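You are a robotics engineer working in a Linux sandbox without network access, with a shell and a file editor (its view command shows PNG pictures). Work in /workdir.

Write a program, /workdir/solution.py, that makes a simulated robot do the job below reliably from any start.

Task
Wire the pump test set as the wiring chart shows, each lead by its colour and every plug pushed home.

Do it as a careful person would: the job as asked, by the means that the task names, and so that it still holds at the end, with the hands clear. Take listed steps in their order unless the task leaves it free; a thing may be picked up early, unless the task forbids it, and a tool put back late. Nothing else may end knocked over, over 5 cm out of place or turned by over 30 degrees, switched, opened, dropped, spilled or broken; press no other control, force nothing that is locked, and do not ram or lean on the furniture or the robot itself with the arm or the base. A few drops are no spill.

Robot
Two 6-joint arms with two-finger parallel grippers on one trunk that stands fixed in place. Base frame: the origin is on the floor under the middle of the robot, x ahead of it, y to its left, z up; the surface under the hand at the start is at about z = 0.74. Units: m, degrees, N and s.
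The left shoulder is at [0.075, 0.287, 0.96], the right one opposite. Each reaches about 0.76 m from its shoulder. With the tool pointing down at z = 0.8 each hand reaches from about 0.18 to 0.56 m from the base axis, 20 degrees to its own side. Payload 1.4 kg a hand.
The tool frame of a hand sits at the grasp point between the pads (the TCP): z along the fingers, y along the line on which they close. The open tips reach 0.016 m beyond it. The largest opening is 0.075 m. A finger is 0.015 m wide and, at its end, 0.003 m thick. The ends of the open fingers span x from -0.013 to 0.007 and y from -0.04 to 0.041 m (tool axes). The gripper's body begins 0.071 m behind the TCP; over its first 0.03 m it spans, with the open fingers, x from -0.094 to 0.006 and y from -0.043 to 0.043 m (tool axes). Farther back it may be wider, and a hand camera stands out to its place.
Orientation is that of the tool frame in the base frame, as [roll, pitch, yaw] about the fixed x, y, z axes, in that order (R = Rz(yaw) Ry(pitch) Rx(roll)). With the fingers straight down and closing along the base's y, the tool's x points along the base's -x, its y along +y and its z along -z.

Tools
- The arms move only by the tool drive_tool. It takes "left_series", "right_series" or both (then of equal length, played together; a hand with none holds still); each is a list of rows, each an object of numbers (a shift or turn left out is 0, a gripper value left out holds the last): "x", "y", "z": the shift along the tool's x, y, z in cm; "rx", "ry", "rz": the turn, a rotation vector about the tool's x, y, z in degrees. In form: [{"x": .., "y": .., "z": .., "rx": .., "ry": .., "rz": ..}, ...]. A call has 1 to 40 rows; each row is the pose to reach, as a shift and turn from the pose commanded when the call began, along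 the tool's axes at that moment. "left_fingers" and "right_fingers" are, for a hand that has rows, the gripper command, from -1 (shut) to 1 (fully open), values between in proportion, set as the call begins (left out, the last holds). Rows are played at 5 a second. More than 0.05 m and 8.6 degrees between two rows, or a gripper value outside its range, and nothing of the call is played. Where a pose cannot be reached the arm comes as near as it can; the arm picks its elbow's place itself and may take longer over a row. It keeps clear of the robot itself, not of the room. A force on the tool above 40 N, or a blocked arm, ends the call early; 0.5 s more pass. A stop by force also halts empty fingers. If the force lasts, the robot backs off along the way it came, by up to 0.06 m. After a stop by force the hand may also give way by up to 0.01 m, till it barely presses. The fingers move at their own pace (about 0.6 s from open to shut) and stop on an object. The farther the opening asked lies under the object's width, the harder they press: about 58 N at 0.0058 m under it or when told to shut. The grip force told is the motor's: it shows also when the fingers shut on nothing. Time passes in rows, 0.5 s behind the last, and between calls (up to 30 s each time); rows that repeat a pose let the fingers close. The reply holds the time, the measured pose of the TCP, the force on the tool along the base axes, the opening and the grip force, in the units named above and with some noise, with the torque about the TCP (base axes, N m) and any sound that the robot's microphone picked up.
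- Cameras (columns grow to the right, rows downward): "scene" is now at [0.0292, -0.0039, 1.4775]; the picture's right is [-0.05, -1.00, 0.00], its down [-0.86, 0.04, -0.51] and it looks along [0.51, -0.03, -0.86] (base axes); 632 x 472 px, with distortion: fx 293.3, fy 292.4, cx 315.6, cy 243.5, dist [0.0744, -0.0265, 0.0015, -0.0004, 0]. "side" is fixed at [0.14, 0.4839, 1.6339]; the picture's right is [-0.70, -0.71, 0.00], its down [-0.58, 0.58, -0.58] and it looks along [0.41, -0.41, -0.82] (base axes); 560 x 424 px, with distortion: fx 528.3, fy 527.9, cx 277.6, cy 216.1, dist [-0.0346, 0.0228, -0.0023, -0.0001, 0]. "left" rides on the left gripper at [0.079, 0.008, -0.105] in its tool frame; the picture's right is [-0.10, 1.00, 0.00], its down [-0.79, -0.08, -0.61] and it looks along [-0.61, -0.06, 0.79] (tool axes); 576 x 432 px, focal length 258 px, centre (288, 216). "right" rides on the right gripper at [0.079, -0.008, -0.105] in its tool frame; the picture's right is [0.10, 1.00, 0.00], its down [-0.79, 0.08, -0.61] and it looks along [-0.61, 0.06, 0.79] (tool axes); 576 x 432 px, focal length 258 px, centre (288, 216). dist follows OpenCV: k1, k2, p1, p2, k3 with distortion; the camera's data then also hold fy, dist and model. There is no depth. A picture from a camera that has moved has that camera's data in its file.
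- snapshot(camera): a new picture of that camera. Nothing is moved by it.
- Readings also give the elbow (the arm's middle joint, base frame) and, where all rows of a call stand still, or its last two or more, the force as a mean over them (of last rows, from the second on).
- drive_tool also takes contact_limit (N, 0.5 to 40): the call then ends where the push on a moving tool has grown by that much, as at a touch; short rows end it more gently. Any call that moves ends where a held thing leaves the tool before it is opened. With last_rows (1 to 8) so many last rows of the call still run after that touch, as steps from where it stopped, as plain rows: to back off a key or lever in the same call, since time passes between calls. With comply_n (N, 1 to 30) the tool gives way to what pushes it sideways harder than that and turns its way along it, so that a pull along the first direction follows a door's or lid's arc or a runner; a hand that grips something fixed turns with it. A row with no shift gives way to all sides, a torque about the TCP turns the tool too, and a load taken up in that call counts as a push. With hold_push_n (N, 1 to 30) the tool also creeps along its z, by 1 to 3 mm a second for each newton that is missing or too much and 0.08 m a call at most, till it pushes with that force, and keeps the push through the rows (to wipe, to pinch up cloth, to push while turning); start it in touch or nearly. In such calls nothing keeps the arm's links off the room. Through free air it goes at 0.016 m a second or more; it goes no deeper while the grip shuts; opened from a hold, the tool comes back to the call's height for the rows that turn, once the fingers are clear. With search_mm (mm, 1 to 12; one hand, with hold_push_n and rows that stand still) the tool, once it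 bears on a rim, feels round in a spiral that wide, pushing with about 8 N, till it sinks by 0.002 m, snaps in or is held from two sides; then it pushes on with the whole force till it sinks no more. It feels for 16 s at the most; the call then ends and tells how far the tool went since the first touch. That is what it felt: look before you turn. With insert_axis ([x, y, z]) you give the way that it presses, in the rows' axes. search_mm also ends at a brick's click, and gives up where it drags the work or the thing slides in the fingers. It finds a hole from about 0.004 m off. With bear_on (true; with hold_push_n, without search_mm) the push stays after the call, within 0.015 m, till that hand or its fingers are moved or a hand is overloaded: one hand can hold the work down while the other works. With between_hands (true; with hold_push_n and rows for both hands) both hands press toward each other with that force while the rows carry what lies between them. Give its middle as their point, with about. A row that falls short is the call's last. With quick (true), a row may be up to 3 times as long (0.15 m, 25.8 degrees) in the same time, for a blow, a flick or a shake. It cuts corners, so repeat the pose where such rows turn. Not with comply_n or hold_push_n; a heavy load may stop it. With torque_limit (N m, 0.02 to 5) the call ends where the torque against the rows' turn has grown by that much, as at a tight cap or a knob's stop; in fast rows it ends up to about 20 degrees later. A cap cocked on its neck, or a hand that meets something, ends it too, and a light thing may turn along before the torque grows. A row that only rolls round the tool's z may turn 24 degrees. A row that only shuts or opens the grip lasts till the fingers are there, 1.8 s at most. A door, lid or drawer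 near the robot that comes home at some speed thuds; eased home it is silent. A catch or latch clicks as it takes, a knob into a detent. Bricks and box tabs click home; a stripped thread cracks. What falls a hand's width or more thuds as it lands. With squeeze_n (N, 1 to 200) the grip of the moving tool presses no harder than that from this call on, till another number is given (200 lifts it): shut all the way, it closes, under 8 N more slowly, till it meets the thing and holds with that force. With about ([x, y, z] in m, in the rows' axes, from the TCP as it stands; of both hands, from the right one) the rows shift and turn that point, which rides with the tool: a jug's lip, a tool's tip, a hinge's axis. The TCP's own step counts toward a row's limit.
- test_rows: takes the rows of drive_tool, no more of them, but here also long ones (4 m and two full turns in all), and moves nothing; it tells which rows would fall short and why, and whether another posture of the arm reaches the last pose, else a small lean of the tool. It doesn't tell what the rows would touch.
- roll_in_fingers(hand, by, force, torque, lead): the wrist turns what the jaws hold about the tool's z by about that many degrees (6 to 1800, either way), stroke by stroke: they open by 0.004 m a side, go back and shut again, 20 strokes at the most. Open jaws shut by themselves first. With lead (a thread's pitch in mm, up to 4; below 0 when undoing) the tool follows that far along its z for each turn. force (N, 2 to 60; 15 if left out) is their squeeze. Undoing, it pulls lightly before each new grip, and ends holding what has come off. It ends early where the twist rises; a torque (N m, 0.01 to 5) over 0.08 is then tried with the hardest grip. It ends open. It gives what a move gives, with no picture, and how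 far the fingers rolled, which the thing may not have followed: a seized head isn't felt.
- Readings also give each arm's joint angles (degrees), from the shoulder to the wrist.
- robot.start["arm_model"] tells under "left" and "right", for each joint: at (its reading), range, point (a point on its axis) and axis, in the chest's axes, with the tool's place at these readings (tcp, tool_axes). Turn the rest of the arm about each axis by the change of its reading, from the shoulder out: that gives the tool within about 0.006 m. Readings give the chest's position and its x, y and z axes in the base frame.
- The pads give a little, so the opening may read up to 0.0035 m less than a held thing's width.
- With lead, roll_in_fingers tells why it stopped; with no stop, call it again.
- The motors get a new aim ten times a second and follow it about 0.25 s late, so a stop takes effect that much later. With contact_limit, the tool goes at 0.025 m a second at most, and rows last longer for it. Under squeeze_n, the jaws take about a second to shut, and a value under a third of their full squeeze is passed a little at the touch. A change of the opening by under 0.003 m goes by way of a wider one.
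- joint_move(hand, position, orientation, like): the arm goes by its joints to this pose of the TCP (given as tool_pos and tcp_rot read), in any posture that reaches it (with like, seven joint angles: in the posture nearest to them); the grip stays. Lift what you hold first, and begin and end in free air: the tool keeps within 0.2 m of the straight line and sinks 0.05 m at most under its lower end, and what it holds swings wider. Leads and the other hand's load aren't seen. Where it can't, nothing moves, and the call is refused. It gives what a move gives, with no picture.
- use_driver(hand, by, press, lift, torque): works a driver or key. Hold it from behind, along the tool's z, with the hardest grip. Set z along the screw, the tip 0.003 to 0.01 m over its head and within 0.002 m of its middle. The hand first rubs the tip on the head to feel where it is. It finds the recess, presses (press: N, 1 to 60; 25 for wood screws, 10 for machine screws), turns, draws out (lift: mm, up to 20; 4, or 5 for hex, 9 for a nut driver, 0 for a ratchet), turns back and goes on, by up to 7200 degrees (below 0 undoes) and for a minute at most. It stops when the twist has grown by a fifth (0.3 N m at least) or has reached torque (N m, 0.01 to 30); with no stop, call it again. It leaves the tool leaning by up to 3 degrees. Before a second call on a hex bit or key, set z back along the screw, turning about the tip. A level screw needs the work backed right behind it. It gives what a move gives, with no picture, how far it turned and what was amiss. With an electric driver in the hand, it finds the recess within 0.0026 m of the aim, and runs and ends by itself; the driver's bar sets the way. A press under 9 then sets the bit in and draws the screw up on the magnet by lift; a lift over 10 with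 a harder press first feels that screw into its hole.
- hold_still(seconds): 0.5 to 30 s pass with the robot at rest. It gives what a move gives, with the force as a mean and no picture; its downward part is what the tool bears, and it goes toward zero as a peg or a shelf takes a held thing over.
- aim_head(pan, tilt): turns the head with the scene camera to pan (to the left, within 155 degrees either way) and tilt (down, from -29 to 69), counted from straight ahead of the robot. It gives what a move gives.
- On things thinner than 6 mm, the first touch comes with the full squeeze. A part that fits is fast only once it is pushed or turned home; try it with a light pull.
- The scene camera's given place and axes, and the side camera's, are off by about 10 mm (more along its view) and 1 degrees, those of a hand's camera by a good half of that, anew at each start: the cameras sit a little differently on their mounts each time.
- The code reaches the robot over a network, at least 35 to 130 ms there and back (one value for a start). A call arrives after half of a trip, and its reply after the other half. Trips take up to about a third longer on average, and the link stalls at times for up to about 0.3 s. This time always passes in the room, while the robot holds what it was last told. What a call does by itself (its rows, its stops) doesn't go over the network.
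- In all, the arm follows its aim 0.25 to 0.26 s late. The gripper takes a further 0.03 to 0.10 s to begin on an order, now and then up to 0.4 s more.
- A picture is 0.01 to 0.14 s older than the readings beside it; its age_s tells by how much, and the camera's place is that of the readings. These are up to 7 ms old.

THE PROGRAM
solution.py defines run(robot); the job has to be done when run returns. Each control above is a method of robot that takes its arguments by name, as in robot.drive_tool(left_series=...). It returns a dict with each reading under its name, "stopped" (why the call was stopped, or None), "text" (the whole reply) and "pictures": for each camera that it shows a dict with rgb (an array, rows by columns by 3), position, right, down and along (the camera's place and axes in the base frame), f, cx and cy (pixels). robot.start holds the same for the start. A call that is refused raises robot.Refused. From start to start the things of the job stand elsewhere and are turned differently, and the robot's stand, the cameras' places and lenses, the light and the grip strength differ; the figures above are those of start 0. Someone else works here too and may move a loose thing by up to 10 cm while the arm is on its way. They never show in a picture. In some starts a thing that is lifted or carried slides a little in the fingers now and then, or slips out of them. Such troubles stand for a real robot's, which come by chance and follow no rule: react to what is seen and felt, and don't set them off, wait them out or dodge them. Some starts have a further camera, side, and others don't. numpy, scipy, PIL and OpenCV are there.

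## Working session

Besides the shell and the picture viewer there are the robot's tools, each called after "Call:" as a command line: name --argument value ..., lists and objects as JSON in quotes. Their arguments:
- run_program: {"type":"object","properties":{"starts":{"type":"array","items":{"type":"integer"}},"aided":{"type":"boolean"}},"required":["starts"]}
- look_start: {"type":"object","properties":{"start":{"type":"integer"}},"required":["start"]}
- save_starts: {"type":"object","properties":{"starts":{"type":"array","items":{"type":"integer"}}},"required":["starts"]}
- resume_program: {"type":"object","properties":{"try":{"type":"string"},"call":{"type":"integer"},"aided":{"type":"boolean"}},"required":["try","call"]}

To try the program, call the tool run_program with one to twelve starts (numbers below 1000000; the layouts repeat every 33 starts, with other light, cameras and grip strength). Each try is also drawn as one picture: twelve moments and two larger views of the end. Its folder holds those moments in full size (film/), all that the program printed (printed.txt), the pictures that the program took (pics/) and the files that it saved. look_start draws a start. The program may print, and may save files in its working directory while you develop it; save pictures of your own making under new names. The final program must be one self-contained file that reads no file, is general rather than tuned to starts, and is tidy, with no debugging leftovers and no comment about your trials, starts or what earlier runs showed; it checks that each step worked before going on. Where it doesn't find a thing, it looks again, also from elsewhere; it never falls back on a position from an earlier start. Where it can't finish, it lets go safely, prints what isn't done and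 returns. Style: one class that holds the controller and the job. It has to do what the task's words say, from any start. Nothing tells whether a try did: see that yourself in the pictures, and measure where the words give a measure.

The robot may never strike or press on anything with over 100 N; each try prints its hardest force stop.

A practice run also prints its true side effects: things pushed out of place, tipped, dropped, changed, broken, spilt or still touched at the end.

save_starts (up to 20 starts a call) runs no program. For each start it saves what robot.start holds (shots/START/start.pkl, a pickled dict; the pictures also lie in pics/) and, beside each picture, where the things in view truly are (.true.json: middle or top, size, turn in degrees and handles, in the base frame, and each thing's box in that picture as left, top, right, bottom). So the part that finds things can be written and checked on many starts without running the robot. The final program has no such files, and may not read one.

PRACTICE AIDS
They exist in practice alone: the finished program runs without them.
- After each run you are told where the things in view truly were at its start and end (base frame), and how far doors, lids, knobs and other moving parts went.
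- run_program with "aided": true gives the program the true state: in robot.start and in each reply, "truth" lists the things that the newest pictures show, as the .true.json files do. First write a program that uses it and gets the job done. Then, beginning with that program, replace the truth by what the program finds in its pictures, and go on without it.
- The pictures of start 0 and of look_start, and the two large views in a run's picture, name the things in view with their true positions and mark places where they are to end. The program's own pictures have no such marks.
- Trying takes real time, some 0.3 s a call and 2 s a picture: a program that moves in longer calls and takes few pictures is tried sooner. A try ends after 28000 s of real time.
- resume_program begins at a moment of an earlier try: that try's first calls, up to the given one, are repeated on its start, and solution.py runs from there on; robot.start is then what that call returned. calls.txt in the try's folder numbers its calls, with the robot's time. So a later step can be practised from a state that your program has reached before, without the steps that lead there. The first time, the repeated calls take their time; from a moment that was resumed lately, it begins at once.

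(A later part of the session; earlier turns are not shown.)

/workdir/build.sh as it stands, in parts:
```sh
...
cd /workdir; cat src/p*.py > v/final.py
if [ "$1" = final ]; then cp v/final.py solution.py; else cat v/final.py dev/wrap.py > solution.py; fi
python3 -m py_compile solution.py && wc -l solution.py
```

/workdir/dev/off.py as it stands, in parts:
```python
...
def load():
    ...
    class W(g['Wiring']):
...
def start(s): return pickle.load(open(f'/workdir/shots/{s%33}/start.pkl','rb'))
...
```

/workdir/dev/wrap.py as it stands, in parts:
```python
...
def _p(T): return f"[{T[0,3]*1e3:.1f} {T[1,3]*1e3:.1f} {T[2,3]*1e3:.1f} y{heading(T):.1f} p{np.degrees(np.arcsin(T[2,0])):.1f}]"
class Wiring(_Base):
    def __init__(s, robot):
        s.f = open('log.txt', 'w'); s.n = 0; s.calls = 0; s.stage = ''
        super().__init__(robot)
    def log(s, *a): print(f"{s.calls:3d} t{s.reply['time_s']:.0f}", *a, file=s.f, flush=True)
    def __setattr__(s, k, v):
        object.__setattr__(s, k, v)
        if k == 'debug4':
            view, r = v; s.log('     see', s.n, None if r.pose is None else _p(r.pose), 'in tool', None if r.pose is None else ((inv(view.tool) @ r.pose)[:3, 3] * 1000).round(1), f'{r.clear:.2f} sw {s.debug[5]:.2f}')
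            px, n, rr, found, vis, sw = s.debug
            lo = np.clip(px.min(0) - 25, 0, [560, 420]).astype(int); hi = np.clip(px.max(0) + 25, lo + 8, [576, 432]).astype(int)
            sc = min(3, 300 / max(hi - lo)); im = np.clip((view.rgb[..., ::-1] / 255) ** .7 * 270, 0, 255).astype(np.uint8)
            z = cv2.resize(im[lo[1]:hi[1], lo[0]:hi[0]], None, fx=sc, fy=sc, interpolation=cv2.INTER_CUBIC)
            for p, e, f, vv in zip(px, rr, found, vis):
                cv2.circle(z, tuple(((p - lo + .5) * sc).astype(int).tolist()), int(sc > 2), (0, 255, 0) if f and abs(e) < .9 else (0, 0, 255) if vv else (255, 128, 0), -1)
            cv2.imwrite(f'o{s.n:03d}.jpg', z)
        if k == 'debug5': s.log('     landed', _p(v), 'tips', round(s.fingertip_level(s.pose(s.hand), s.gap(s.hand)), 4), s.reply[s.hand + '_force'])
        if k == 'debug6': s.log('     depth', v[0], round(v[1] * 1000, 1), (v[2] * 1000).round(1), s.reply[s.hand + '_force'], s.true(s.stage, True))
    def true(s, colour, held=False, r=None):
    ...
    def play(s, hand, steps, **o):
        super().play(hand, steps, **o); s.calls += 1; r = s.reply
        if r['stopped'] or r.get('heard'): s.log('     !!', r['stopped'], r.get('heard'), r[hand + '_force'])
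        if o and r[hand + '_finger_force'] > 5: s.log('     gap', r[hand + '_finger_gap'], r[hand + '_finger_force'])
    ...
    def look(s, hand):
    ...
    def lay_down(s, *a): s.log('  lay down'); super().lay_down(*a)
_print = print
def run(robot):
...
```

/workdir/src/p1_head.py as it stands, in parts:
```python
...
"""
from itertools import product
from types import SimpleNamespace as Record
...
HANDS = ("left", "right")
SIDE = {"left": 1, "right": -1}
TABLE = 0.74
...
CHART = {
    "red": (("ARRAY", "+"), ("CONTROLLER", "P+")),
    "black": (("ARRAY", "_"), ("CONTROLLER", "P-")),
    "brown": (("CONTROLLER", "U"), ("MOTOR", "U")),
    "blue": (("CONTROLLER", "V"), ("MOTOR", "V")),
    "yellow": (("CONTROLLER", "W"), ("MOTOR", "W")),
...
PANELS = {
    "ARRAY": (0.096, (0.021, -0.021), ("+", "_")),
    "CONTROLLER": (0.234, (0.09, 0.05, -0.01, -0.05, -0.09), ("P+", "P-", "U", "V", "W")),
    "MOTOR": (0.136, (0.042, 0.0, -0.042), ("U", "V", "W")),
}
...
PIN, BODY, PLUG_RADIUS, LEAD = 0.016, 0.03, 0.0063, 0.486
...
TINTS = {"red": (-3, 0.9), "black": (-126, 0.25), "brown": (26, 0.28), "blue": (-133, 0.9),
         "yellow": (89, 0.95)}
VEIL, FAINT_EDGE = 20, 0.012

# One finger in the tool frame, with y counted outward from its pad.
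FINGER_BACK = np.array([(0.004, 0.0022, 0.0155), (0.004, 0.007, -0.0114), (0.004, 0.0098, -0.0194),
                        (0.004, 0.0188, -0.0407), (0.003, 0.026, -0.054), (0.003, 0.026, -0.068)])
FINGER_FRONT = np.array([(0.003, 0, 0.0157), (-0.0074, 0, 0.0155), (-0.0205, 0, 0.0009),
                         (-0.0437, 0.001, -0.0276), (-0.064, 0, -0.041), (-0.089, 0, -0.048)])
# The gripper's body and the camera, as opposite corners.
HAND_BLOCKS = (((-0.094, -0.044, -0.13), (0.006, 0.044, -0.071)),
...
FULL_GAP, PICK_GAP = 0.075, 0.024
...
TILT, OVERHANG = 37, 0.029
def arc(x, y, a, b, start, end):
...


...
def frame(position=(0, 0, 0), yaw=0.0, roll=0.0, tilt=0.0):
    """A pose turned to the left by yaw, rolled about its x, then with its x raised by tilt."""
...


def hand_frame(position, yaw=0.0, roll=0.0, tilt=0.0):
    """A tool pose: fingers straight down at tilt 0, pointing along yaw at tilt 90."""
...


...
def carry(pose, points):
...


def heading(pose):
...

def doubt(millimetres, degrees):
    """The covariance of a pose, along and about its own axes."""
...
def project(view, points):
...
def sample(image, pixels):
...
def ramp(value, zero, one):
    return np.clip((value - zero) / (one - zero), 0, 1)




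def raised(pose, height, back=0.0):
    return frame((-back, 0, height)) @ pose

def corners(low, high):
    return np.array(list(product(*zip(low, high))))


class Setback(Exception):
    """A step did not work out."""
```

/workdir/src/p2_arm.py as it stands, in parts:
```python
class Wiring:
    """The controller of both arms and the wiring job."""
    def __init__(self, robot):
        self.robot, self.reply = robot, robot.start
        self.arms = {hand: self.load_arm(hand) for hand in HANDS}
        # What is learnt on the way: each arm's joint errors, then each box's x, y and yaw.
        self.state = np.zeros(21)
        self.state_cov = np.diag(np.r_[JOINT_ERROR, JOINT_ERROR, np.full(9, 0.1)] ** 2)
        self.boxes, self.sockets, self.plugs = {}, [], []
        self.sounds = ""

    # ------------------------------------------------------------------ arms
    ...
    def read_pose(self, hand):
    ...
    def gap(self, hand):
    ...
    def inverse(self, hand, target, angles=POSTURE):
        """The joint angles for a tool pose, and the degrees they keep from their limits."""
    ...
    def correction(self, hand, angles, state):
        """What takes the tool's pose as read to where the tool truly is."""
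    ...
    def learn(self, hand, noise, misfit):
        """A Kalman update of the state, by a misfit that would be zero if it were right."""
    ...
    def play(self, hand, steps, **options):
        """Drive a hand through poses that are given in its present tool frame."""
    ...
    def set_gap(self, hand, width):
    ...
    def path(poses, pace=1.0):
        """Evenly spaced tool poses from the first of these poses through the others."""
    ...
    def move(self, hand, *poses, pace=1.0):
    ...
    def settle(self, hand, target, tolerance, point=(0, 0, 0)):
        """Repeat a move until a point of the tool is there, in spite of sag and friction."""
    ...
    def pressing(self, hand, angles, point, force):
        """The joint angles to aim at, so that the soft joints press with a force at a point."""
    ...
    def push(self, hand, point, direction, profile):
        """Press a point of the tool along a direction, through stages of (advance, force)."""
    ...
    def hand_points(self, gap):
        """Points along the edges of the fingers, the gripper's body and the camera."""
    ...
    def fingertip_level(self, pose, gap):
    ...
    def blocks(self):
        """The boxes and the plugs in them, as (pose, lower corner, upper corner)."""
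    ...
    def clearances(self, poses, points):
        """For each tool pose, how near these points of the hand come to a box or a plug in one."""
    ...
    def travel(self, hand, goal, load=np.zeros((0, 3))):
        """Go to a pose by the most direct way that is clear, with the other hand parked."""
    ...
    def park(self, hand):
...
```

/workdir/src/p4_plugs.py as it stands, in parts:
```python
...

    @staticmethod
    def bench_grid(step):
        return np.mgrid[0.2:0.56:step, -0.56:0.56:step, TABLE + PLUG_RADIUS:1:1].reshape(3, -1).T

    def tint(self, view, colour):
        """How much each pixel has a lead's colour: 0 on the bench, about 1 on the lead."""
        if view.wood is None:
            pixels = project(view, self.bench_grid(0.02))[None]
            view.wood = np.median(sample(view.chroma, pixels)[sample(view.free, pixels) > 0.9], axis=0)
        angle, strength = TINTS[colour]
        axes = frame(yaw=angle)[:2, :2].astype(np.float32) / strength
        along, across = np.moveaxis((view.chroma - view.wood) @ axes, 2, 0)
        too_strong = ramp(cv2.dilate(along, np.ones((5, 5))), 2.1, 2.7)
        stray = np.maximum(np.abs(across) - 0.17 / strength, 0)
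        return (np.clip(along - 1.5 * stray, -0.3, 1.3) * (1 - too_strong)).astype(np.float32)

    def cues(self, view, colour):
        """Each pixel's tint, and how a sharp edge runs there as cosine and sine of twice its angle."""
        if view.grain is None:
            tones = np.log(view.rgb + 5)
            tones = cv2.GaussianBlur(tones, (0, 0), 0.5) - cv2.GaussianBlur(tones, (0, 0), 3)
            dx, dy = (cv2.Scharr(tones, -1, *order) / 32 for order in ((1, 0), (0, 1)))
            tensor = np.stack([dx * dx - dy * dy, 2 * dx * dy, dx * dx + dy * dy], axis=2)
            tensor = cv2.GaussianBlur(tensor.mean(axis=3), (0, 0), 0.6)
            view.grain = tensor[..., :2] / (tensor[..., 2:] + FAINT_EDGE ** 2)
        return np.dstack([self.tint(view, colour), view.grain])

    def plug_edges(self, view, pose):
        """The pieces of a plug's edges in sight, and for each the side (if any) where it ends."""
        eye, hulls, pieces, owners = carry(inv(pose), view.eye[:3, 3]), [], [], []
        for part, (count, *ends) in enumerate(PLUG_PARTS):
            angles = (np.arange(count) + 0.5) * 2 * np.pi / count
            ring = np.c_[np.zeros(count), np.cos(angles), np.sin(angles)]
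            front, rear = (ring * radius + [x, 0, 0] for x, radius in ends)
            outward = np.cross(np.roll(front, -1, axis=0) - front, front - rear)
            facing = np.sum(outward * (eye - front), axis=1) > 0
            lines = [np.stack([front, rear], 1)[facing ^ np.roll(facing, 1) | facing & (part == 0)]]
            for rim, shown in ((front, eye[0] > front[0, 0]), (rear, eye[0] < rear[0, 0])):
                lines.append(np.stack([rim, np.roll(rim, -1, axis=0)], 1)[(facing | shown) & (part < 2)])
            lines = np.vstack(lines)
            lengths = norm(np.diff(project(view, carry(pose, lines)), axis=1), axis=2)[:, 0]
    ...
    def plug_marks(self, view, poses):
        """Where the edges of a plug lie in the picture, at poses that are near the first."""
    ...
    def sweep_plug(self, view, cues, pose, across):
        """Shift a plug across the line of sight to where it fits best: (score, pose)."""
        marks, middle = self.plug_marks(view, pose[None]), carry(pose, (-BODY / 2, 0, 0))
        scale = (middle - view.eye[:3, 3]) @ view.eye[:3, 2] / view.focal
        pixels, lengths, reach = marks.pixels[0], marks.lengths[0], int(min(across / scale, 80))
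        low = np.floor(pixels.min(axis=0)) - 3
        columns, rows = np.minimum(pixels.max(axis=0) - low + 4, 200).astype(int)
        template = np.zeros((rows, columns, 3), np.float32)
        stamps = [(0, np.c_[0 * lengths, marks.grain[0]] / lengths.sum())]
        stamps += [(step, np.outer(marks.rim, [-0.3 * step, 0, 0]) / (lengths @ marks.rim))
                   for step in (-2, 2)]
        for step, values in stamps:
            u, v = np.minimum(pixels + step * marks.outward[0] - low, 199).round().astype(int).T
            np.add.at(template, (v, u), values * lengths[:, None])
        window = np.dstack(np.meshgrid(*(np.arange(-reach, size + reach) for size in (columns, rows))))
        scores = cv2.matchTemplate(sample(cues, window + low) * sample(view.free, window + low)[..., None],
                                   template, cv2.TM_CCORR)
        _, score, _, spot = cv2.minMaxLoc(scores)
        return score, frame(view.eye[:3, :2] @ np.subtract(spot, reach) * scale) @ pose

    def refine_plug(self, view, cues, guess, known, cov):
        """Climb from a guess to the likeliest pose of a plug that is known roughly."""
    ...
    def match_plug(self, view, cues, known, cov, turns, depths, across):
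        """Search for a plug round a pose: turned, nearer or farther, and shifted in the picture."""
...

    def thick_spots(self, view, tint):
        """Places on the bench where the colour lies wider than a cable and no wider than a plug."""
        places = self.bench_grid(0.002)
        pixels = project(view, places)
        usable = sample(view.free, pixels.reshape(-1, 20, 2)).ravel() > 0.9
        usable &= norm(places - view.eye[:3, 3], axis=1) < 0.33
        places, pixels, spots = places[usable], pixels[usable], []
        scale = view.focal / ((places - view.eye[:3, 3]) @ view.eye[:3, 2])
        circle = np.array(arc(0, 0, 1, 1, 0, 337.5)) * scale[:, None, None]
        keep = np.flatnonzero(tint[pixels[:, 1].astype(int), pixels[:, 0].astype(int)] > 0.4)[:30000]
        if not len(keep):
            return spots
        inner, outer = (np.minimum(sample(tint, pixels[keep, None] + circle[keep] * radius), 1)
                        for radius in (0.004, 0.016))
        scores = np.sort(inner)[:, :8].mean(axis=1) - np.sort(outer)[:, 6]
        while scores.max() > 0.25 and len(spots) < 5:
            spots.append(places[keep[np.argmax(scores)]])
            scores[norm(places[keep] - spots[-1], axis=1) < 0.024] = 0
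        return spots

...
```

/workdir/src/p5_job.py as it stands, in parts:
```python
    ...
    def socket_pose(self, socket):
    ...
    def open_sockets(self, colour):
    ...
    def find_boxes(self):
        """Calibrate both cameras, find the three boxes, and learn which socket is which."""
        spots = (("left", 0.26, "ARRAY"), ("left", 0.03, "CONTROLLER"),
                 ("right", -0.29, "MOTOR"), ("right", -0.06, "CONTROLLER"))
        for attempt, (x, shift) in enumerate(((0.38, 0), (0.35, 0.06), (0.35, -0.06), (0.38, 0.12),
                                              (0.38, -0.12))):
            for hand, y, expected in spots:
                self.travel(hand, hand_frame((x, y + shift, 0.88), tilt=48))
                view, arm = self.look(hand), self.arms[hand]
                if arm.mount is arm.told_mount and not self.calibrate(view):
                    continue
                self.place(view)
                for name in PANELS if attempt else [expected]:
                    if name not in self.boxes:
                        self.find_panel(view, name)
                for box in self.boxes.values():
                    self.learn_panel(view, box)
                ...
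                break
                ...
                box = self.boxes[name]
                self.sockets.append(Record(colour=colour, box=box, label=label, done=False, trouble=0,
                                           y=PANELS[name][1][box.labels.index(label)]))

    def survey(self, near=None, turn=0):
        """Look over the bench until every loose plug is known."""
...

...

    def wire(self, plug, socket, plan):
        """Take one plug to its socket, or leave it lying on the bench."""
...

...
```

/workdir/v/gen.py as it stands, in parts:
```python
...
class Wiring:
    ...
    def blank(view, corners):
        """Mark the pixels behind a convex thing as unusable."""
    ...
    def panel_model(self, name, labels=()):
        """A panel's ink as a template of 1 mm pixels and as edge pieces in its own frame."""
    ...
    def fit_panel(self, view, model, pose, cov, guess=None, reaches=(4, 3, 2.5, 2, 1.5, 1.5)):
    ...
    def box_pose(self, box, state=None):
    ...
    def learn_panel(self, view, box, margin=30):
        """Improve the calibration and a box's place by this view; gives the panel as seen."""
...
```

```bash
cd /workdir && python3 - <<'E'
p='src/p1_head.py'; s=open(p).read()
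s=s.replace('''VEIL, FAINT_EDGE = 20, 0.012
''','''VEIL, FAINT_EDGE = 20, 0.012
# How clear a sighting of a plug has to be to be noted, and to end the search for it.
LIKELY, CERTAIN = 0.95, 1.3

# The strip of the bench that is mapped, in cells of this size.
CELL = 0.002
BENCH = np.mgrid[0.16:0.56:CELL, -0.7:0.7:CELL, TABLE + PLUG_RADIUS:1:1][..., 0].transpose(1, 2, 0)
''')
s=s.replace("    return np.clip((value - zero) / (one - zero), 0, 1)\n\n\n\n\n","    return np.clip((value - zero) / (one - zero), 0, 1)\n\n\n")
s=s.replace('''def corners(low, high):''','''def middle(plug_pose):
    return carry(plug_pose, (-BODY / 2, 0, 0))


def corners(low, high):''')
open(p,'w').write(s)

p='src/p2_arm.py'; s=open(p).read()
s=s.replace('''        self.boxes, self.sockets, self.plugs = {}, [], []
        self.sounds = ""
''','''        self.boxes, self.sockets, self.plugs, self.ghosts = {}, [], [], []
        self.clutter, self.trouble, self.sounds = np.ones(BENCH.shape[:2], np.float32), Counter(), ""
''')
open(p,'w').write(s)
p='src/p1_head.py'; s=open(p).read()
s=s.replace("from itertools import product","from collections import Counter\nfrom itertools import product")
open(p,'w').write(s)

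p='src/p4_plugs.py'; s=open(p).read()
a=s.index("    @staticmethod\n    def bench_grid"); b=s.index("        angle, strength = TINTS")
s=s[:a]+'''    @staticmethod
    def off_wood(view):
        """How each pixel's chroma differs from that of the bench."""
        if view.wood is None:
            pixels = project(view, BENCH[40::8, 60:-60:8])
            view.wood = np.median(sample(view.chroma, pixels)[sample(view.free, pixels) > 0.9], axis=0)
        return view.chroma - view.wood

    def tint(self, view, colour):
        """How much each pixel has a lead's colour: 0 on the bench, about 1 on the lead."""
'''+s[b:]
s=s.replace("np.moveaxis((view.chroma - view.wood) @ axes, 2, 0)","np.moveaxis(self.off_wood(view) @ axes, 2, 0)")
s=s.replace('''marks, middle = self.plug_marks(view, pose[None]), carry(pose, (-BODY / 2, 0, 0))
        scale = (middle - view.eye[:3, 3])''','''marks = self.plug_marks(view, pose[None])
        scale = (middle(pose) - view.eye[:3, 3])''')
a=s.index("    def thick_spots")
s=s[:a]+'''    @staticmethod
    def bench_pixels(view):
        """Where a view shows each cell of the bench, and which of them it shows well."""
        pixels = project(view, BENCH)
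        return pixels, (sample(view.free, pixels) > 0.9) & (norm(BENCH - view.eye[:3, 3], axis=2) < 0.33)

    def thick_spots(self, view, tint):
        """Places on the bench where the colour lies wider than a cable and no wider than a plug."""
        pixels, shown = self.bench_pixels(view)
        shown &= sample(tint, pixels) > 0.4
        places, pixels, spots = BENCH[shown][:30000], pixels[shown][:30000], []
        if not len(places):
            return spots
        scale = view.focal / ((places - view.eye[:3, 3]) @ view.eye[:3, 2])
        circle = np.array(arc(0, 0, 1, 1, 0, 337.5)) * scale[:, None, None]
        inner, outer = (np.minimum(sample(tint, pixels[:, None] + circle * radius), 1)
                        for radius in (0.004, 0.016))
        scores = np.sort(inner)[:, :8].mean(axis=1) - np.sort(outer)[:, 6]
        while scores.max() > 0.25 and len(spots) < 4:
            spots.append(places[np.argmax(scores)])
            scores[norm(places - spots[-1], axis=1) < 0.024] = 0
        return spots

    def find_plugs(self, view, colour):
        """The loose plugs of a colour that a view shows."""
        cues, plugs = self.cues(view, colour), []
        for spot in self.thick_spots(view, cues[..., 0]):
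            tries = [self.sweep_plug(view, cues, frame(spot, yaw) @ frame((BODY / 2, 0, 0)), 0.012)
                     for yaw in range(0, 360, 12)]
            pose = max(tries, key=lambda item: item[0])[1]
            known = frame((*pose[:2, 3], spot[2]), heading(pose))
            found = self.refine_plug(view, cues, pose, known, doubt((12, 12, 4), (2, 3, 12)))
            plugs.append(Record(colour=colour, clear=found.clear,
                                pose=frame(found.pose[:3, 3], heading(found.pose))))
        return plugs

    def follow_plug(self, hand, plug, across, least):
        """Find a plug again from close by; if it isn't there, it is struck off the list."""
        view, steps = self.look(hand), np.linspace(-1, 1, 5)
        turns = [frame(yaw=yaw) for yaw in np.arange(-700 * across, 700 * across + 2, 4)]
        cov = doubt((600 * across, 600 * across, 2 + 120 * across), (4, 4, 500 * across))
        found = self.match_plug(view, self.cues(view, plug.colour), plug.pose, cov, turns,
                                steps * 4.5 * across, across)
        self.debug4 = view, found
        if found.clear < least:
            self.plugs = [other for other in self.plugs if other is not plug]
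            self.ghosts.append(plug)
            raise Setback(f"the {plug.colour} plug is not where it was")
        centre = middle(found.pose)
        plug.pose = frame(centre, heading(found.pose)) @ frame((BODY / 2, 0, 0))

    def follow_grip(self, view, colour, grip):
        """See how a held plug sits in the fingers now."""
        turns = [frame(tilt=tilt) for tilt in range(-16, 17, 4)]
        found = self.match_plug(view, self.cues(view, colour), view.tool @ grip,
                                doubt((3, 0.3, 1.5), (2, 1.5, 3))[[0, 1, 2, 3, 5, 4]][:, [0, 1, 2, 3, 5, 4]],
                                turns, (-0.05, 0, 0.05), 0.008)
        self.debug4 = view, found
        return inv(view.tool) @ found.pose if found.sharp > 0.3 else grip
'''
s=s.replace("doubt((3, 0.3, 1.5), (2, 1.5, 3))[[0, 1, 2, 3, 5, 4]][:, [0, 1, 2, 3, 5, 4]],","doubt((3, 0.4, 2), (2, 3.5, 1.2)),")
open(p,'w').write(s)

p='src/p5_job.py'; s=open(p).read()
s=s.replace("done=False, trouble=0,","done=False,")
a=s.index("    def survey")
s=s[:a]+'''    def face(self):
        """The x of the controller's panel, and the y that parts the two groups of leads."""
        pose = self.box_pose(self.boxes["CONTROLLER"])
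        inner = {side: [side * self.socket_pose(socket)[1, 3] for socket in self.sockets
                        if socket.box.name == "CONTROLLER" and self.side(socket.colour) == side]
                 for side in (1, -1)}
        return pose[0, 3], (min(inner[1]) - min(inner[-1])) / 2

    def side(self, colour):
        """1 for a lead that leaves the controller to the left, -1 for one to the right."""
        ys = {name == "CONTROLLER": self.box_pose(self.boxes[name])[1, 3] for name, _ in CHART[colour]}
        return 1 if ys[False] > ys[True] else -1

    def loose(self, colour):
        """The known loose plugs of a lead, from the middle of the bench outward."""
        return sorted((plug for plug in self.plugs if plug.colour == colour),
                      key=lambda plug: self.side(colour) * plug.pose[1, 3])

    def look_down(self, hand, x, y, yaw=0):
        """Look at the bench from above, and note where it is bare."""
        self.set_gap(hand, FULL_GAP)
        self.travel(hand, hand_frame((x, y, 0.9), yaw))
        view = self.look(hand)
        for box in self.boxes.values() if not any(socket.done for socket in self.sockets) else ():
            self.learn_panel(view, box)
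        for pose, low, high in self.blocks():
            self.blank(view, carry(pose, corners(np.subtract(low, 0.003), np.add(high, 0.003))))
        pixels, shown = self.bench_pixels(view)
        foreign = ramp(norm(self.off_wood(view), axis=2), 0.12, 0.2)
        self.clutter[shown] = sample(foreign, pixels)[shown]
        return view

    def survey(self, colours, hints=None, yaw=0):
        """Find the loose plugs of these colours: first near the hints, and without hints all over."""
        (face, divide), hints, thorough = self.face(), hints or [], hints is None
        half = [(0.06, 0.07), (0.18, 0.07), (0.18, 0.27), (0.1, 0.45), (0.06, 0.27)]
        spots = [(HANDS[side < 0], face - back, divide + side * out)
                 for side in (-1, 1) for back, out in half]
        spots[:0] = [(HANDS[self.side(colours[0]) < 0], np.clip(x + 0.03, face - 0.18, face - 0.06), y)
                     for x, y in hints]
        for hand, x, y in spots:
            wanted = [colour for colour in colours if len(self.open_sockets(colour)) > sum(
                plug.clear > CERTAIN for plug in self.loose(colour))]
            if not wanted and not thorough:
                return
            view = self.look_down(hand, x, y, yaw)
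            for colour in wanted:
                self.note_plugs(colour, self.find_plugs(view, colour))

    def note_plugs(self, colour, found):
        """Keep the clearest sightings of a colour, one for each of its loose plugs."""
        def near(plug, others, distance):
            return sum(other.colour == colour and norm(middle(other.pose) - middle(plug.pose)) < distance
                       for other in others)

        kept = []
        for plug in found:
            plug.clear -= 0.1 * near(plug, self.ghosts, 0.025)
        for plug in sorted(found + self.loose(colour), key=lambda plug: -plug.clear):
            if plug.clear > LIKELY and not near(plug, kept, 0.06):
                kept.append(plug)
        others = [plug for plug in self.plugs if plug.colour != colour]
        self.plugs = others + kept[:len(self.open_sockets(colour))]

    # ------------------------------------------------------------------ planning

    def grasp_pose(self, turn=0, roll=0, tilt=TILT):
        """The tool's pose in a lying plug's frame, with the fingertips on the bench."""
        reach = OVERHANG - 0.009 if tilt == TILT else BODY / 2
        pose = frame((-reach, 0, 0), turn, roll) @ hand_frame((-0.009 * tilt / TILT, 0, 0), tilt=tilt)
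        drop = self.fingertip_level(pose, 2 * PLUG_RADIUS) + PLUG_RADIUS
        return frame(carry(frame(yaw=turn), (0, drop * np.tan(np.radians(roll)), -drop))) @ pose

    def insertion_roll(self, hand, socket):
        """The best roll about the pin for pushing a plug home with this hand: (cost, roll)."""
        options, grasp = [], self.grasp_pose()
        for roll in np.array([0, -10, -20, -30, 10]) * SIDE[hand]:
            home = self.socket_pose(socket) @ frame(roll=roll)
            angles, margin = self.inverse(hand, home @ grasp)
            pressed = self.pressing(hand, angles, inv(grasp)[:3, 3], 30 * home[:3, 0])
            margin = min(margin, self.margin(hand, pressed) + 3,
                         self.inverse(hand, raised(home @ grasp, 0.03, 0.05), angles)[1])
            options.append((abs(roll) / 5 + max(0, 12 - margin) + 100 * (margin < 3), roll))
        return min(options)

    def awkwardness(self, hand, pose):
        """What it costs to come down to a tool pose, by the room and the joints' margin."""
        poses = [raised(pose, height) for height in (0, 0.02, 0.04, 0.06)]
        room = self.clearances(poses, self.hand_points(PICK_GAP)).min()
        margin = min(self.inverse(hand, pose)[1] for pose in poses[::3]) if room > 0.003 else 0
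        return max(0, 12 - room * 1000) + max(0, 10 - margin) if margin > 2 else np.inf

    def choose_grasp(self, job):
        """The cheapest hand and grasp for a job; with some, the plug can only be laid elsewhere."""
        options, best = [], None
        lying = frame((*job.plug.pose[:2, 3], TABLE + PLUG_RADIUS), heading(job.plug.pose))
        for hand in HANDS:
            if job.socket:
                onward, roll = self.insertion_roll(hand, job.socket)
            else:
                onward, roll = 40 * (SIDE[hand] != self.side(job.plug.colour)), 0
            for tilt, lean, turn in product((TILT, 10), (0, -8, 8, -15, 15, -22, 22), (0, -15, 15, 180)):
                direct = bool(job.socket) and tilt == TILT and turn != 180 and abs(lean) < 10 and onward < 100
                cost = abs(lean) / 4 + (lean / 10) ** 2 + min(abs(turn), 30) / 4 + 4 * (tilt != TILT)
                options.append(Record(hand=hand, direct=direct, turn=turn, tilt=tilt, lean=lean, roll=roll,
                                      cost=cost + (25 if job.socket and not direct else onward)))
        for option in sorted(options, key=lambda option: option.cost):
            if best and best.cost <= option.cost:
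                break
            option.pose = self.grasp_pose(option.turn, option.lean, option.tilt)
            option.cost += self.awkwardness(option.hand, lying @ option.pose)
            if option.cost < (best.cost if best else np.inf):
                best = option
        return best

    def resting_place(self, grasp, wish):
        """A bare place near a wished one where a plug can be laid down and taken up again."""
        face, options = self.face()[0], []
        patch = np.mgrid[-0.07:0.03:0.003, -0.024:0.025:0.003, 0:1].reshape(3, -1).T
        facing = heading(wish) if abs(heading(wish)) < 100 else np.sign(heading(wish)) * 90
        for back, shift, ease in product(np.arange(0.07, 0.215, 0.01), np.arange(-0.06, 0.061, 0.015),
                                         (1, 0.75, 0.5, 0)):
            pose = frame((face - back, wish[1, 3] + shift, TABLE + PLUG_RADIUS), facing * ease)
            cells = (carry(pose, patch) - BENCH[0, 0])[None, :, 1::-1] / CELL
            cost = 100 * abs(face - back - wish[0, 3]) + 200 * abs(shift) + 15 * (1 - ease)
            cost += 500 * max(0, face - 0.215 - carry(pose, (-0.045, 0, 0))[0])
            options.append((cost + 100 * sample(self.clutter, cells).mean(), pose))
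        held, best = self.grasp_pose(180 * (grasp.turn == 180), 0, grasp.tilt), (np.inf, None)
        for cost, pose in sorted(options, key=lambda option: option[0]):
            if cost >= best[0]:
                break
            cost += self.awkwardness(grasp.hand, pose @ held) + min(
                self.awkwardness(hand, pose @ self.grasp_pose()) for hand in HANDS)
            if cost < best[0]:
                best = cost, pose
        if best[1] is None:
            raise Setback("there is no place to lay the plug down")
        return best[1], best[1] @ held

    def jobs(self, colour):
        """What could be done next with a lead; the lowest rank is the most pressing.

        A finished lead loops over the bench, and a plug lifted from under the loop would hook it.
        So each lead is first drawn out to its own side. Then the leads are plugged in one by one,
        those near the boxes first, and the controller's end before the other.
        """
        (face, divide), side, plugs = self.face(), self.side(colour), self.loose(colour)
        sockets = sorted(self.open_sockets(colour), key=lambda socket: socket.box.name != "CONTROLLER")
        if len(plugs) == len(sockets) == 1:
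            yield Record(rank=-30, plug=plugs[0], socket=sockets[0], name=(colour, "last"))
        elif len(plugs) == len(sockets) == 2:
            x, y, _ = plugs[0].pose[:3, 3]
            for index in (0, 1):
                yield Record(rank=100 * (face - x) + 25 * index, plug=plugs[index], socket=sockets[index],
                             name=(colour, index))
            if side * (divide - y) > 0.025:
                yield Record(rank=-100, plug=plugs[1], socket=None, name=(colour, "draw"),
                             wish=frame((x, divide + side * (LEAD + 0.005), 0), side * 90))

    def next_job(self):
        """The most pressing job that can be done, with its grasp, or None."""
        jobs, best = [job for colour in CHART for job in self.jobs(colour)], None
        for job in jobs:
            job.rank += self.trouble[job.name]
        for job in sorted(jobs, key=lambda job: job.rank):
            if best and best.rank <= job.rank:
                break
            job.grasp = self.choose_grasp(job)
            job.rank += job.grasp.cost / 5 if job.grasp else np.inf
            if job.rank < (best.rank if best else np.inf):
                best = job
        return best

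    # ------------------------------------------------------------------ handling

    def land(self, hand, level):
        """Lower the hand until it rests on the bench, which is expected at that level."""
        drop = self.fingertip_level(self.pose(hand), self.gap(hand)) - level - 0.002
        for _ in range(10):
            pose = self.pose(hand)
            rows = self.path([pose, raised(pose, -max(drop, 0.0035))], 0.14)
            self.play(hand, [inv(pose) @ row for row in rows])
            if self.reply[hand + "_force"][2] > 4.5 or self.reply["stopped"]:
                return
            drop = 0
        raise Setback("the bench was not felt")

    def learn_bench(self, hand, plug):
        """Improve the calibration by fingertips that rest on the bench beside a plug."""
        def height(state):
            pose = self.correction(hand, self.angles(hand), state) @ self.read_pose(hand)
            return np.array([self.fingertip_level(pose, self.gap(hand)) - TABLE])

        seen = inv(self.pose(hand)) @ plug.pose
        self.learn(hand, 0.002 ** 2, height)
        plug.pose = frame((self.pose(hand) @ seen)[:3, 3], heading(self.pose(hand) @ seen))

    def pick(self, plug, grasp):
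        """Grasp a lying plug and lift it. Gives its pose in the tool frame, or None if it has moved."""
        hand, planned = grasp.hand, plug.pose
        self.set_gap(hand, PICK_GAP)
        plug.pose = frame((*planned[:2, 3], TABLE + PLUG_RADIUS), heading(planned))
        self.travel(hand, raised(plug.pose @ grasp.pose, 0.065) @ frame((0.01, 0, -0.008)))
        self.follow_plug(hand, plug, 0.04, LIKELY)
        change = inv(planned) @ plug.pose
        if abs(change[1, 3]) > 0.025 or abs(change[0, 3]) > 0.04 or abs(heading(change)) > 12:
            return None
        self.settle(hand, raised(plug.pose @ grasp.pose, 0.022), 0.005)
        self.follow_plug(hand, plug, 0.014, 0.6)
        for _ in range(4):
            self.settle(hand, raised(plug.pose @ grasp.pose, 0.014), 0.0015)
            self.land(hand, plug.pose[2, 3] - PLUG_RADIUS)
            self.follow_plug(hand, plug, 0.009, 0.55)
            self.learn_bench(hand, plug)
            centre = frame((-0.02, 0, 0))
            error = inv(plug.pose @ centre) @ self.pose(hand) @ inv(grasp.pose) @ centre
            self.debug5 = error
            if abs(error[0, 3]) < (0.0035 if grasp.direct else 0.006) and abs(error[1, 3]) < 0.0035:
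                break
            self.move(hand, raised(self.pose(hand), 0.018))
        else:
            raise Setback(f"the fingers did not come down beside the {plug.colour} plug")
        lying = inv(self.pose(hand)) @ plug.pose
        self.set_gap(hand, 0)
        if self.gap(hand) > 0.0138:
            # A cable is caught beside the plug: grip again just above it.
            self.set_gap(hand, PICK_GAP)
            self.settle(hand, raised(self.pose(hand), 0.0055), 0.001)
            lying = inv(self.pose(hand)) @ plug.pose
            self.set_gap(hand, 0)
        if not 0.009 < self.gap(hand) < 0.0138:
            self.set_gap(hand, PICK_GAP)
            raise Setback(f"the fingers did not close on the {plug.colour} plug alone")
        self.plugs = [other for other in self.plugs if other.colour != plug.colour]
        self.move(hand, raised(self.pose(hand), 0.06))
        pitch = np.degrees(np.arctan2(lying[2, 0], -lying[0, 0]))
        return frame(lying[:3, 3] * [1, 0, 1]) @ inv(hand_frame((0, 0, 0), tilt=pitch))

    def lay_down(self, grasp, wish):
        """Put a held plug down on a bare place; gives where that is."""
        place, pose = self.resting_place(grasp, wish)
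        self.travel(grasp.hand, raised(pose, 0.055))
        self.move(grasp.hand, raised(pose, 0.02), pace=0.5)
        self.land(grasp.hand, TABLE + 0.005)
        self.set_gap(grasp.hand, PICK_GAP)
        return place

    def watch(self, hand, socket, grip, panel=None):
        """See the panel and the held plug: from afar at first, then close by a known panel."""
        view = self.look(hand)
        grip = self.follow_grip(view, socket.colour, grip)
        plug = corners((-0.05, -0.007, -0.007), (0.004, 0.007, 0.007))
        self.blank(view, carry(view.tool @ grip, plug))
        for other in self.sockets:
            if other.done and other.box is socket.box:
                pose = self.box_pose(socket.box) if panel is None else panel
                self.blank(view, carry(pose @ frame((0, other.y, 0)), plug))
        if panel is None:
            panel = self.learn_panel(view, socket.box)
            self.debug7 = view, Record(pose=panel, clear=self.debug2[1])
            return panel, grip
        seen, _, share = self.fit_panel(view, socket.box, panel, doubt(3, 1), reaches=(6, 4, 3, 2, 1.5, 1.5))
        self.debug7 = view, Record(pose=seen, clear=share)
        return seen if share > 0.5 else panel, grip

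    def insert(self, hand, socket, grip, roll):
        """Bring a held plug to its socket and push it in until it snaps home."""
        def aim(standoff, side=0.0, up=0.0):
            return panel @ frame((-PIN - standoff, socket.y + side, up), roll=roll) @ inv(grip)

        def tip():
            return carry(grip, (PIN, 0, 0))

        def depth():
            return carry(inv(panel) @ self.pose(hand), tip())[0]

        for standoff, side, up in ((0.035, 0, 0.08), (0.06, 0.03, 0.09), (0.06, -0.03, 0.06)):
            panel = self.box_pose(socket.box)
            self.travel(hand, aim(standoff, side, up), tip()[None])
            panel, grip = self.watch(hand, socket, grip)
            if panel is not None:
                break
        else:
            raise Setback(f"the {socket.box.name} panel was not recognised")
        along, _, up = middle(self.grasp_pose() @ grip) + [BODY / 2, 0, 0]
        self.debug6 = 'grip', along, np.array([up])
        if not -0.006 < along < 0.008 or abs(up) > 0.005:
            raise Setback(f"the {socket.colour} plug sits badly in the fingers")
        self.move(hand, aim(0.02, up=0.02))
        self.settle(hand, aim(0.01), 0.003, tip())
        for side, up in ((0, 0), (0, 0.004), (0, -0.004), (0.003, 0), (-0.003, 0)):
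            panel, grip = self.watch(hand, socket, grip, panel)
            self.settle(hand, aim(0.007, side, up), 0.0013, tip())
            axis, heard = panel[:3, 0], len(self.sounds)
            self.debug6 = 'before', depth(), carry(inv(panel) @ self.pose(hand), tip())[1:] - [socket.y, 0]
            self.push(hand, tip(), axis, ((0.007, 1), (0.011, 5), (0.016, 10), (0.017, 16), (0.017, 16),
                                          (0.014, 0)))
            self.debug6 = 'felt', depth(), carry(inv(panel) @ self.pose(hand), tip())[1:] - [socket.y, 0]
            for force, least in ((25, 0.002), (32, 0.005)):
                if "snap" not in self.sounds[heard:] and depth() > least:
                    self.push(hand, tip(), axis, ((0.004, force), (0.004, force), (0.003, 0)))
                    self.debug6 = force, depth(), carry(inv(panel) @ self.pose(hand), tip())[1:] - [socket.y, 0]
            if "snap" in self.sounds[heard:]:
                socket.done = True
                self.set_gap(hand, PICK_GAP)
                self.move(hand, raised(self.pose(hand), 0.02, 0.008), raised(self.pose(hand), 0.05, 0.03))
                return
            back = max(depth(), 0) + 0.012
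            self.push(hand, tip(), -axis, ((back / 2, 8), (back, 0)))
            self.settle(hand, aim(0.01), 0.003, tip())
        self.move(hand, aim(0.035, up=0.03))
        raise Setback(f"the {socket.colour} plug did not go into its socket")

    def holding(self, hand):
        return self.gap(hand) > 0.003 and self.reply[hand + "_finger_force"] > 20

    def attempt(self, step, *arguments):
        """Carry out a step and give its result, or say why it failed and give None."""
        try:
            return step(*arguments)
        except Setback as setback:
            print(f"Setback: {setback}.")
            return None

    def clear_hand(self, hand):
        """Open the fingers and rise clear of the leads."""
        self.set_gap(hand, max(self.gap(hand), PICK_GAP))
        pose = self.pose(hand)
        if pose[2, 3] < TABLE + 0.07:
            self.move(hand, raised(pose, TABLE + 0.085 - pose[2, 3]))

    def carry_out(self, job):
        """Take a plug to its socket or to a better place, and find what is then loose of its lead."""
        plug, grasp, colour = job.plug, job.grasp, job.plug.colour
        others = [other.pose[:2, 3] for other in self.loose(colour) if other is not plug]
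        self.trouble[job.name] += 12
        grip = self.attempt(self.pick, plug, grasp)
        if grip is not None and grasp.direct:
            self.attempt(self.insert, grasp.hand, job.socket, grip, grasp.roll)
        place = self.socket_pose(job.socket) if job.socket and job.socket.done else plug.pose
        for wish in (plug.pose if job.socket else job.wish, plug.pose):
            if self.holding(grasp.hand):
                laid = self.attempt(self.lay_down, grasp, wish)
                place = place if laid is None else laid
        self.attempt(self.clear_hand, grasp.hand)
        done = bool(job.socket) and job.socket.done
        reach = 0.36 if done else 0.46
        hints = [(x, np.clip(y, place[1, 3] - reach, place[1, 3] + reach)) for x, y in others]
        self.attempt(self.survey, [colour], ([] if done else [middle(place)[:2]]) + hints)

    def work(self):
        self.find_boxes()
        self.survey(list(CHART))
        searches = [-20, 20, 0]
        for _ in range(45):
            missing = [colour for colour in CHART if self.open_sockets(colour)]
            job = self.next_job()
            if job:
                self.carry_out(job)
            elif missing and searches:
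                self.plugs = []
                self.attempt(self.survey, missing, [], searches.pop())
            else:
                break
        for hand in HANDS:
            self.park(hand)


def run(robot):
    Wiring(robot).work()
'''
open(p,'w').write(s)

p='dev/wrap.py'; s=open(p).read()
a=s.index("        if k == 'debug4':"); b=s.index("        if k == 'debug5'")
s=s[:a]+'''        if k in ('debug4', 'debug7'):
            view, r = v; plug = k == 'debug4'
            s.log('     see' if plug else '     pan', s.n, None if r.pose is None else _p(r.pose), 'in tool', None if r.pose is None else ((inv(view.tool) @ r.pose)[:3, 3] * 1000).round(1), f'{r.sharp:.2f} {r.tinted:.2f}' if plug else f'{r.clear:.2f}')
            if plug:
                m = s.plug_marks(view, r.pose[None]); px = m.pixels[0]; ok = np.sum(sample(view.grain, m.pixels) * m.grain, 2)[0] > .3; vis = sample(view.free, m.pixels)[0] > .5
            else:
                px, n, rr, found, vis, sw = s.debug; ok = found & (np.abs(rr) < .9)
            lo = np.clip(px.min(0) - 25, 0, [560, 420]).astype(int); hi = np.clip(px.max(0) + 25, lo + 8, [576, 432]).astype(int)
            sc = min(2.5, 300 / max(hi - lo)); im = np.clip((view.rgb[..., ::-1] / 255) ** .7 * 270, 0, 255).astype(np.uint8)
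            z = cv2.resize(im[lo[1]:hi[1], lo[0]:hi[0]], None, fx=sc, fy=sc, interpolation=cv2.INTER_CUBIC)
            for p, f, vv in zip(px, ok, vis):
                cv2.circle(z, tuple(((p - lo + .5) * sc).astype(int).tolist()), 0, (255, 128, 0) if not vv else (0, 255, 0) if f else (0, 0, 255), -1)
            cv2.imwrite(f"{'o' if plug else 'p'}{s.n:03d}.png", z)
'''+s[b:]
a=s.index("    def wire"); b=s.index("_print = print")
s=s[:a]+'''    def carry_out(s, job):
        g = job.grasp; s.hand = g.hand; s.stage = job.plug.colour
        s.log('JOB', job.name, _p(job.plug.pose), *((job.socket.box.name[:4], job.socket.label) if job.socket else ()), g.hand, 'direct' if g.direct else 'lay', f'turn={g.turn} tilt={g.tilt} lean={g.lean} roll={g.roll} cost={g.cost:.0f}')
        super().carry_out(job)
    def clear_hand(s, hand):
        super().clear_hand(hand); s.log('  done', sum(x.done for x in s.sockets))
    def look_down(s, *a):
        v = super().look_down(*a); return v
    def next_job(s):
        s.robot.snapshot(camera='scene'); s.calls += 1
        cv2.imwrite('clutter.png', (s.clutter[::-1, ::-1] * 255).astype(np.uint8))
        return super().next_job()
    def lay_down(s, g, wish):
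        r = super().lay_down(g, wish); s.log('  laid', _p(r), 'wish', _p(wish)); return r
'''+s[b:]
s=s.replace("class Wiring(_Base):","class Wiring(_Base):")
s=s.replace("        if k == 'debug6': s.log('     depth', v[0], round(v[1] * 1000, 1), (v[2] * 1000).round(1), s.reply[s.hand + '_force'], s.true(s.stage, True))","        if k == 'debug6': s.log('     depth', v[0], round(v[1] * 1000, 1), (v[2] * 1000).round(1), s.reply[s.hand + '_force'], [t[:3] for t in s.true(s.stage, True)])")
s=s.replace("s.log('     !!', r['stopped'],","s.log('     !!', (r['stopped'] or '')[:70],")
open(p,'w').write(s)
E
./build.sh && cat > dev/b11.py <<'E'
from off import *
globals().update(load())
w=W(start(0))
for name,(y,lab) in dict(ARRAY=(.27,['+','_']),CONTROLLER=(.01,['P+','P-','U','V','W']),MOTOR=(-.26,['V','W','U'])).items():
    b=w.boxes[name]=w.panel_model(name,lab); w.state[b.slot]=.51,y,0
for colour, ends in CHART.items():
    for name,label in ends: b=w.boxes[name]; w.sockets.append(Record(colour=colour,box=b,label=label,done=False,y=PANELS[name][1][b.labels.index(label)]))
print(w.face()); w.clutter[:]=0
for c,x,y,h in (('brown',.443,-.358,-94),('brown',.475,.124,86),('black',.418,.31,88),('black',.397,-.17,-90),('blue',.29,.22,90),('blue',.29,-.257,-90)):
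    w.plugs.append(Record(colour=c,pose=frame((x,y,.746),h),clear=1.5))
for c in ('brown','black','blue'):
  for j in w.jobs(c):
    t=time.time(); j.grasp=w.choose_grasp(j); print(j.name,j.rank,{k:v for k,v in vars(j.grasp).items() if k!='pose'},round(time.time()-t,2))
    if not j.socket: t=time.time(); p,q=w.resting_place(j.grasp,j.wish); print('   ',p[:3,3],heading(p),time.time()-t)
E
cd dev; python3 b11.py
```

```text
1313 solution.py
(np.float64(0.51), np.float64(0.030000000000000002))
('brown', 0) 3.500000000000003 {'hand': 'right', 'direct': np.True_, 'turn': -15, 'tilt': 37, 'lean': -8, 'roll': np.int64(0), 'cost': np.float64(6.5632236582005365)} 0.12
('brown', 1) 28.500000000000004 {'hand': 'right', 'direct': np.True_, 'turn': 0, 'tilt': 37, 'lean': 0, 'roll': np.int64(0), 'cost': np.float64(0.0)} 0.14
('brown', 'draw') -100 {'hand': 'right', 'direct': False, 'turn': 0, 'tilt': 37, 'lean': 0, 'roll': 0, 'cost': 0.0} 0.01
    [ 0.44   -0.461   0.7463] -89.99999999999999 0.09126925468444824
('black', 0) 11.299999999999999 {'hand': 'left', 'direct': np.True_, 'turn': 0, 'tilt': 37, 'lean': 0, 'roll': np.int64(0), 'cost': np.float64(0.0)} 0.05
('black', 1) 36.3 {'hand': 'left', 'direct': np.True_, 'turn': 0, 'tilt': 37, 'lean': 0, 'roll': np.int64(0), 'cost': np.float64(0.0)} 0.12
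('black', 'draw') -100 {'hand': 'left', 'direct': False, 'turn': 0, 'tilt': 37, 'lean': 0, 'roll': 0, 'cost': 0.0} 0.01
    [0.4    0.521  0.7463] 89.99999999999999 0.09940934181213379
('blue', 0) 22.000000000000004 {'hand': 'right', 'direct': np.True_, 'turn': 0, 'tilt': 37, 'lean': 0, 'roll': np.int64(0), 'cost': np.float64(0.0)} 0.06
('blue', 1) 47.0 {'hand': 'left', 'direct': np.True_, 'turn': 0, 'tilt': 37, 'lean': 0, 'roll': np.int64(-30), 'cost': np.float64(6.0)} 0.15
('blue', 'draw') -100 {'hand': 'right', 'direct': False, 'turn': 0, 'tilt': 10, 'lean': 0, 'roll': 0, 'cost': 4.0} 0.06
    [ 0.3    -0.461   0.7463] -89.99999999999999 0.1036529541015625
```

```bash
cd /workdir && ls && wc -l src/* && cat build.sh && ls runs | tail -5
```

```text
__pycache__
build.sh
dev
old
pics
runs
shots
solution.py
src
start0
v
  187 src/p1_head.py
  191 src/p2_arm.py
  257 src/p3_see.py
  196 src/p4_plugs.py
  407 src/p5_job.py
 1238 total
#!/bin/bash
cd /workdir; cat src/p*.py > v/final.py
if [ "$1" = final ]; then cp v/final.py solution.py; else cat v/final.py dev/wrap.py > solution.py; fi
python3 -m py_compile solution.py && wc -l solution.py
020_start0
021_start0
021_start1
021_start2
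021_start3
```

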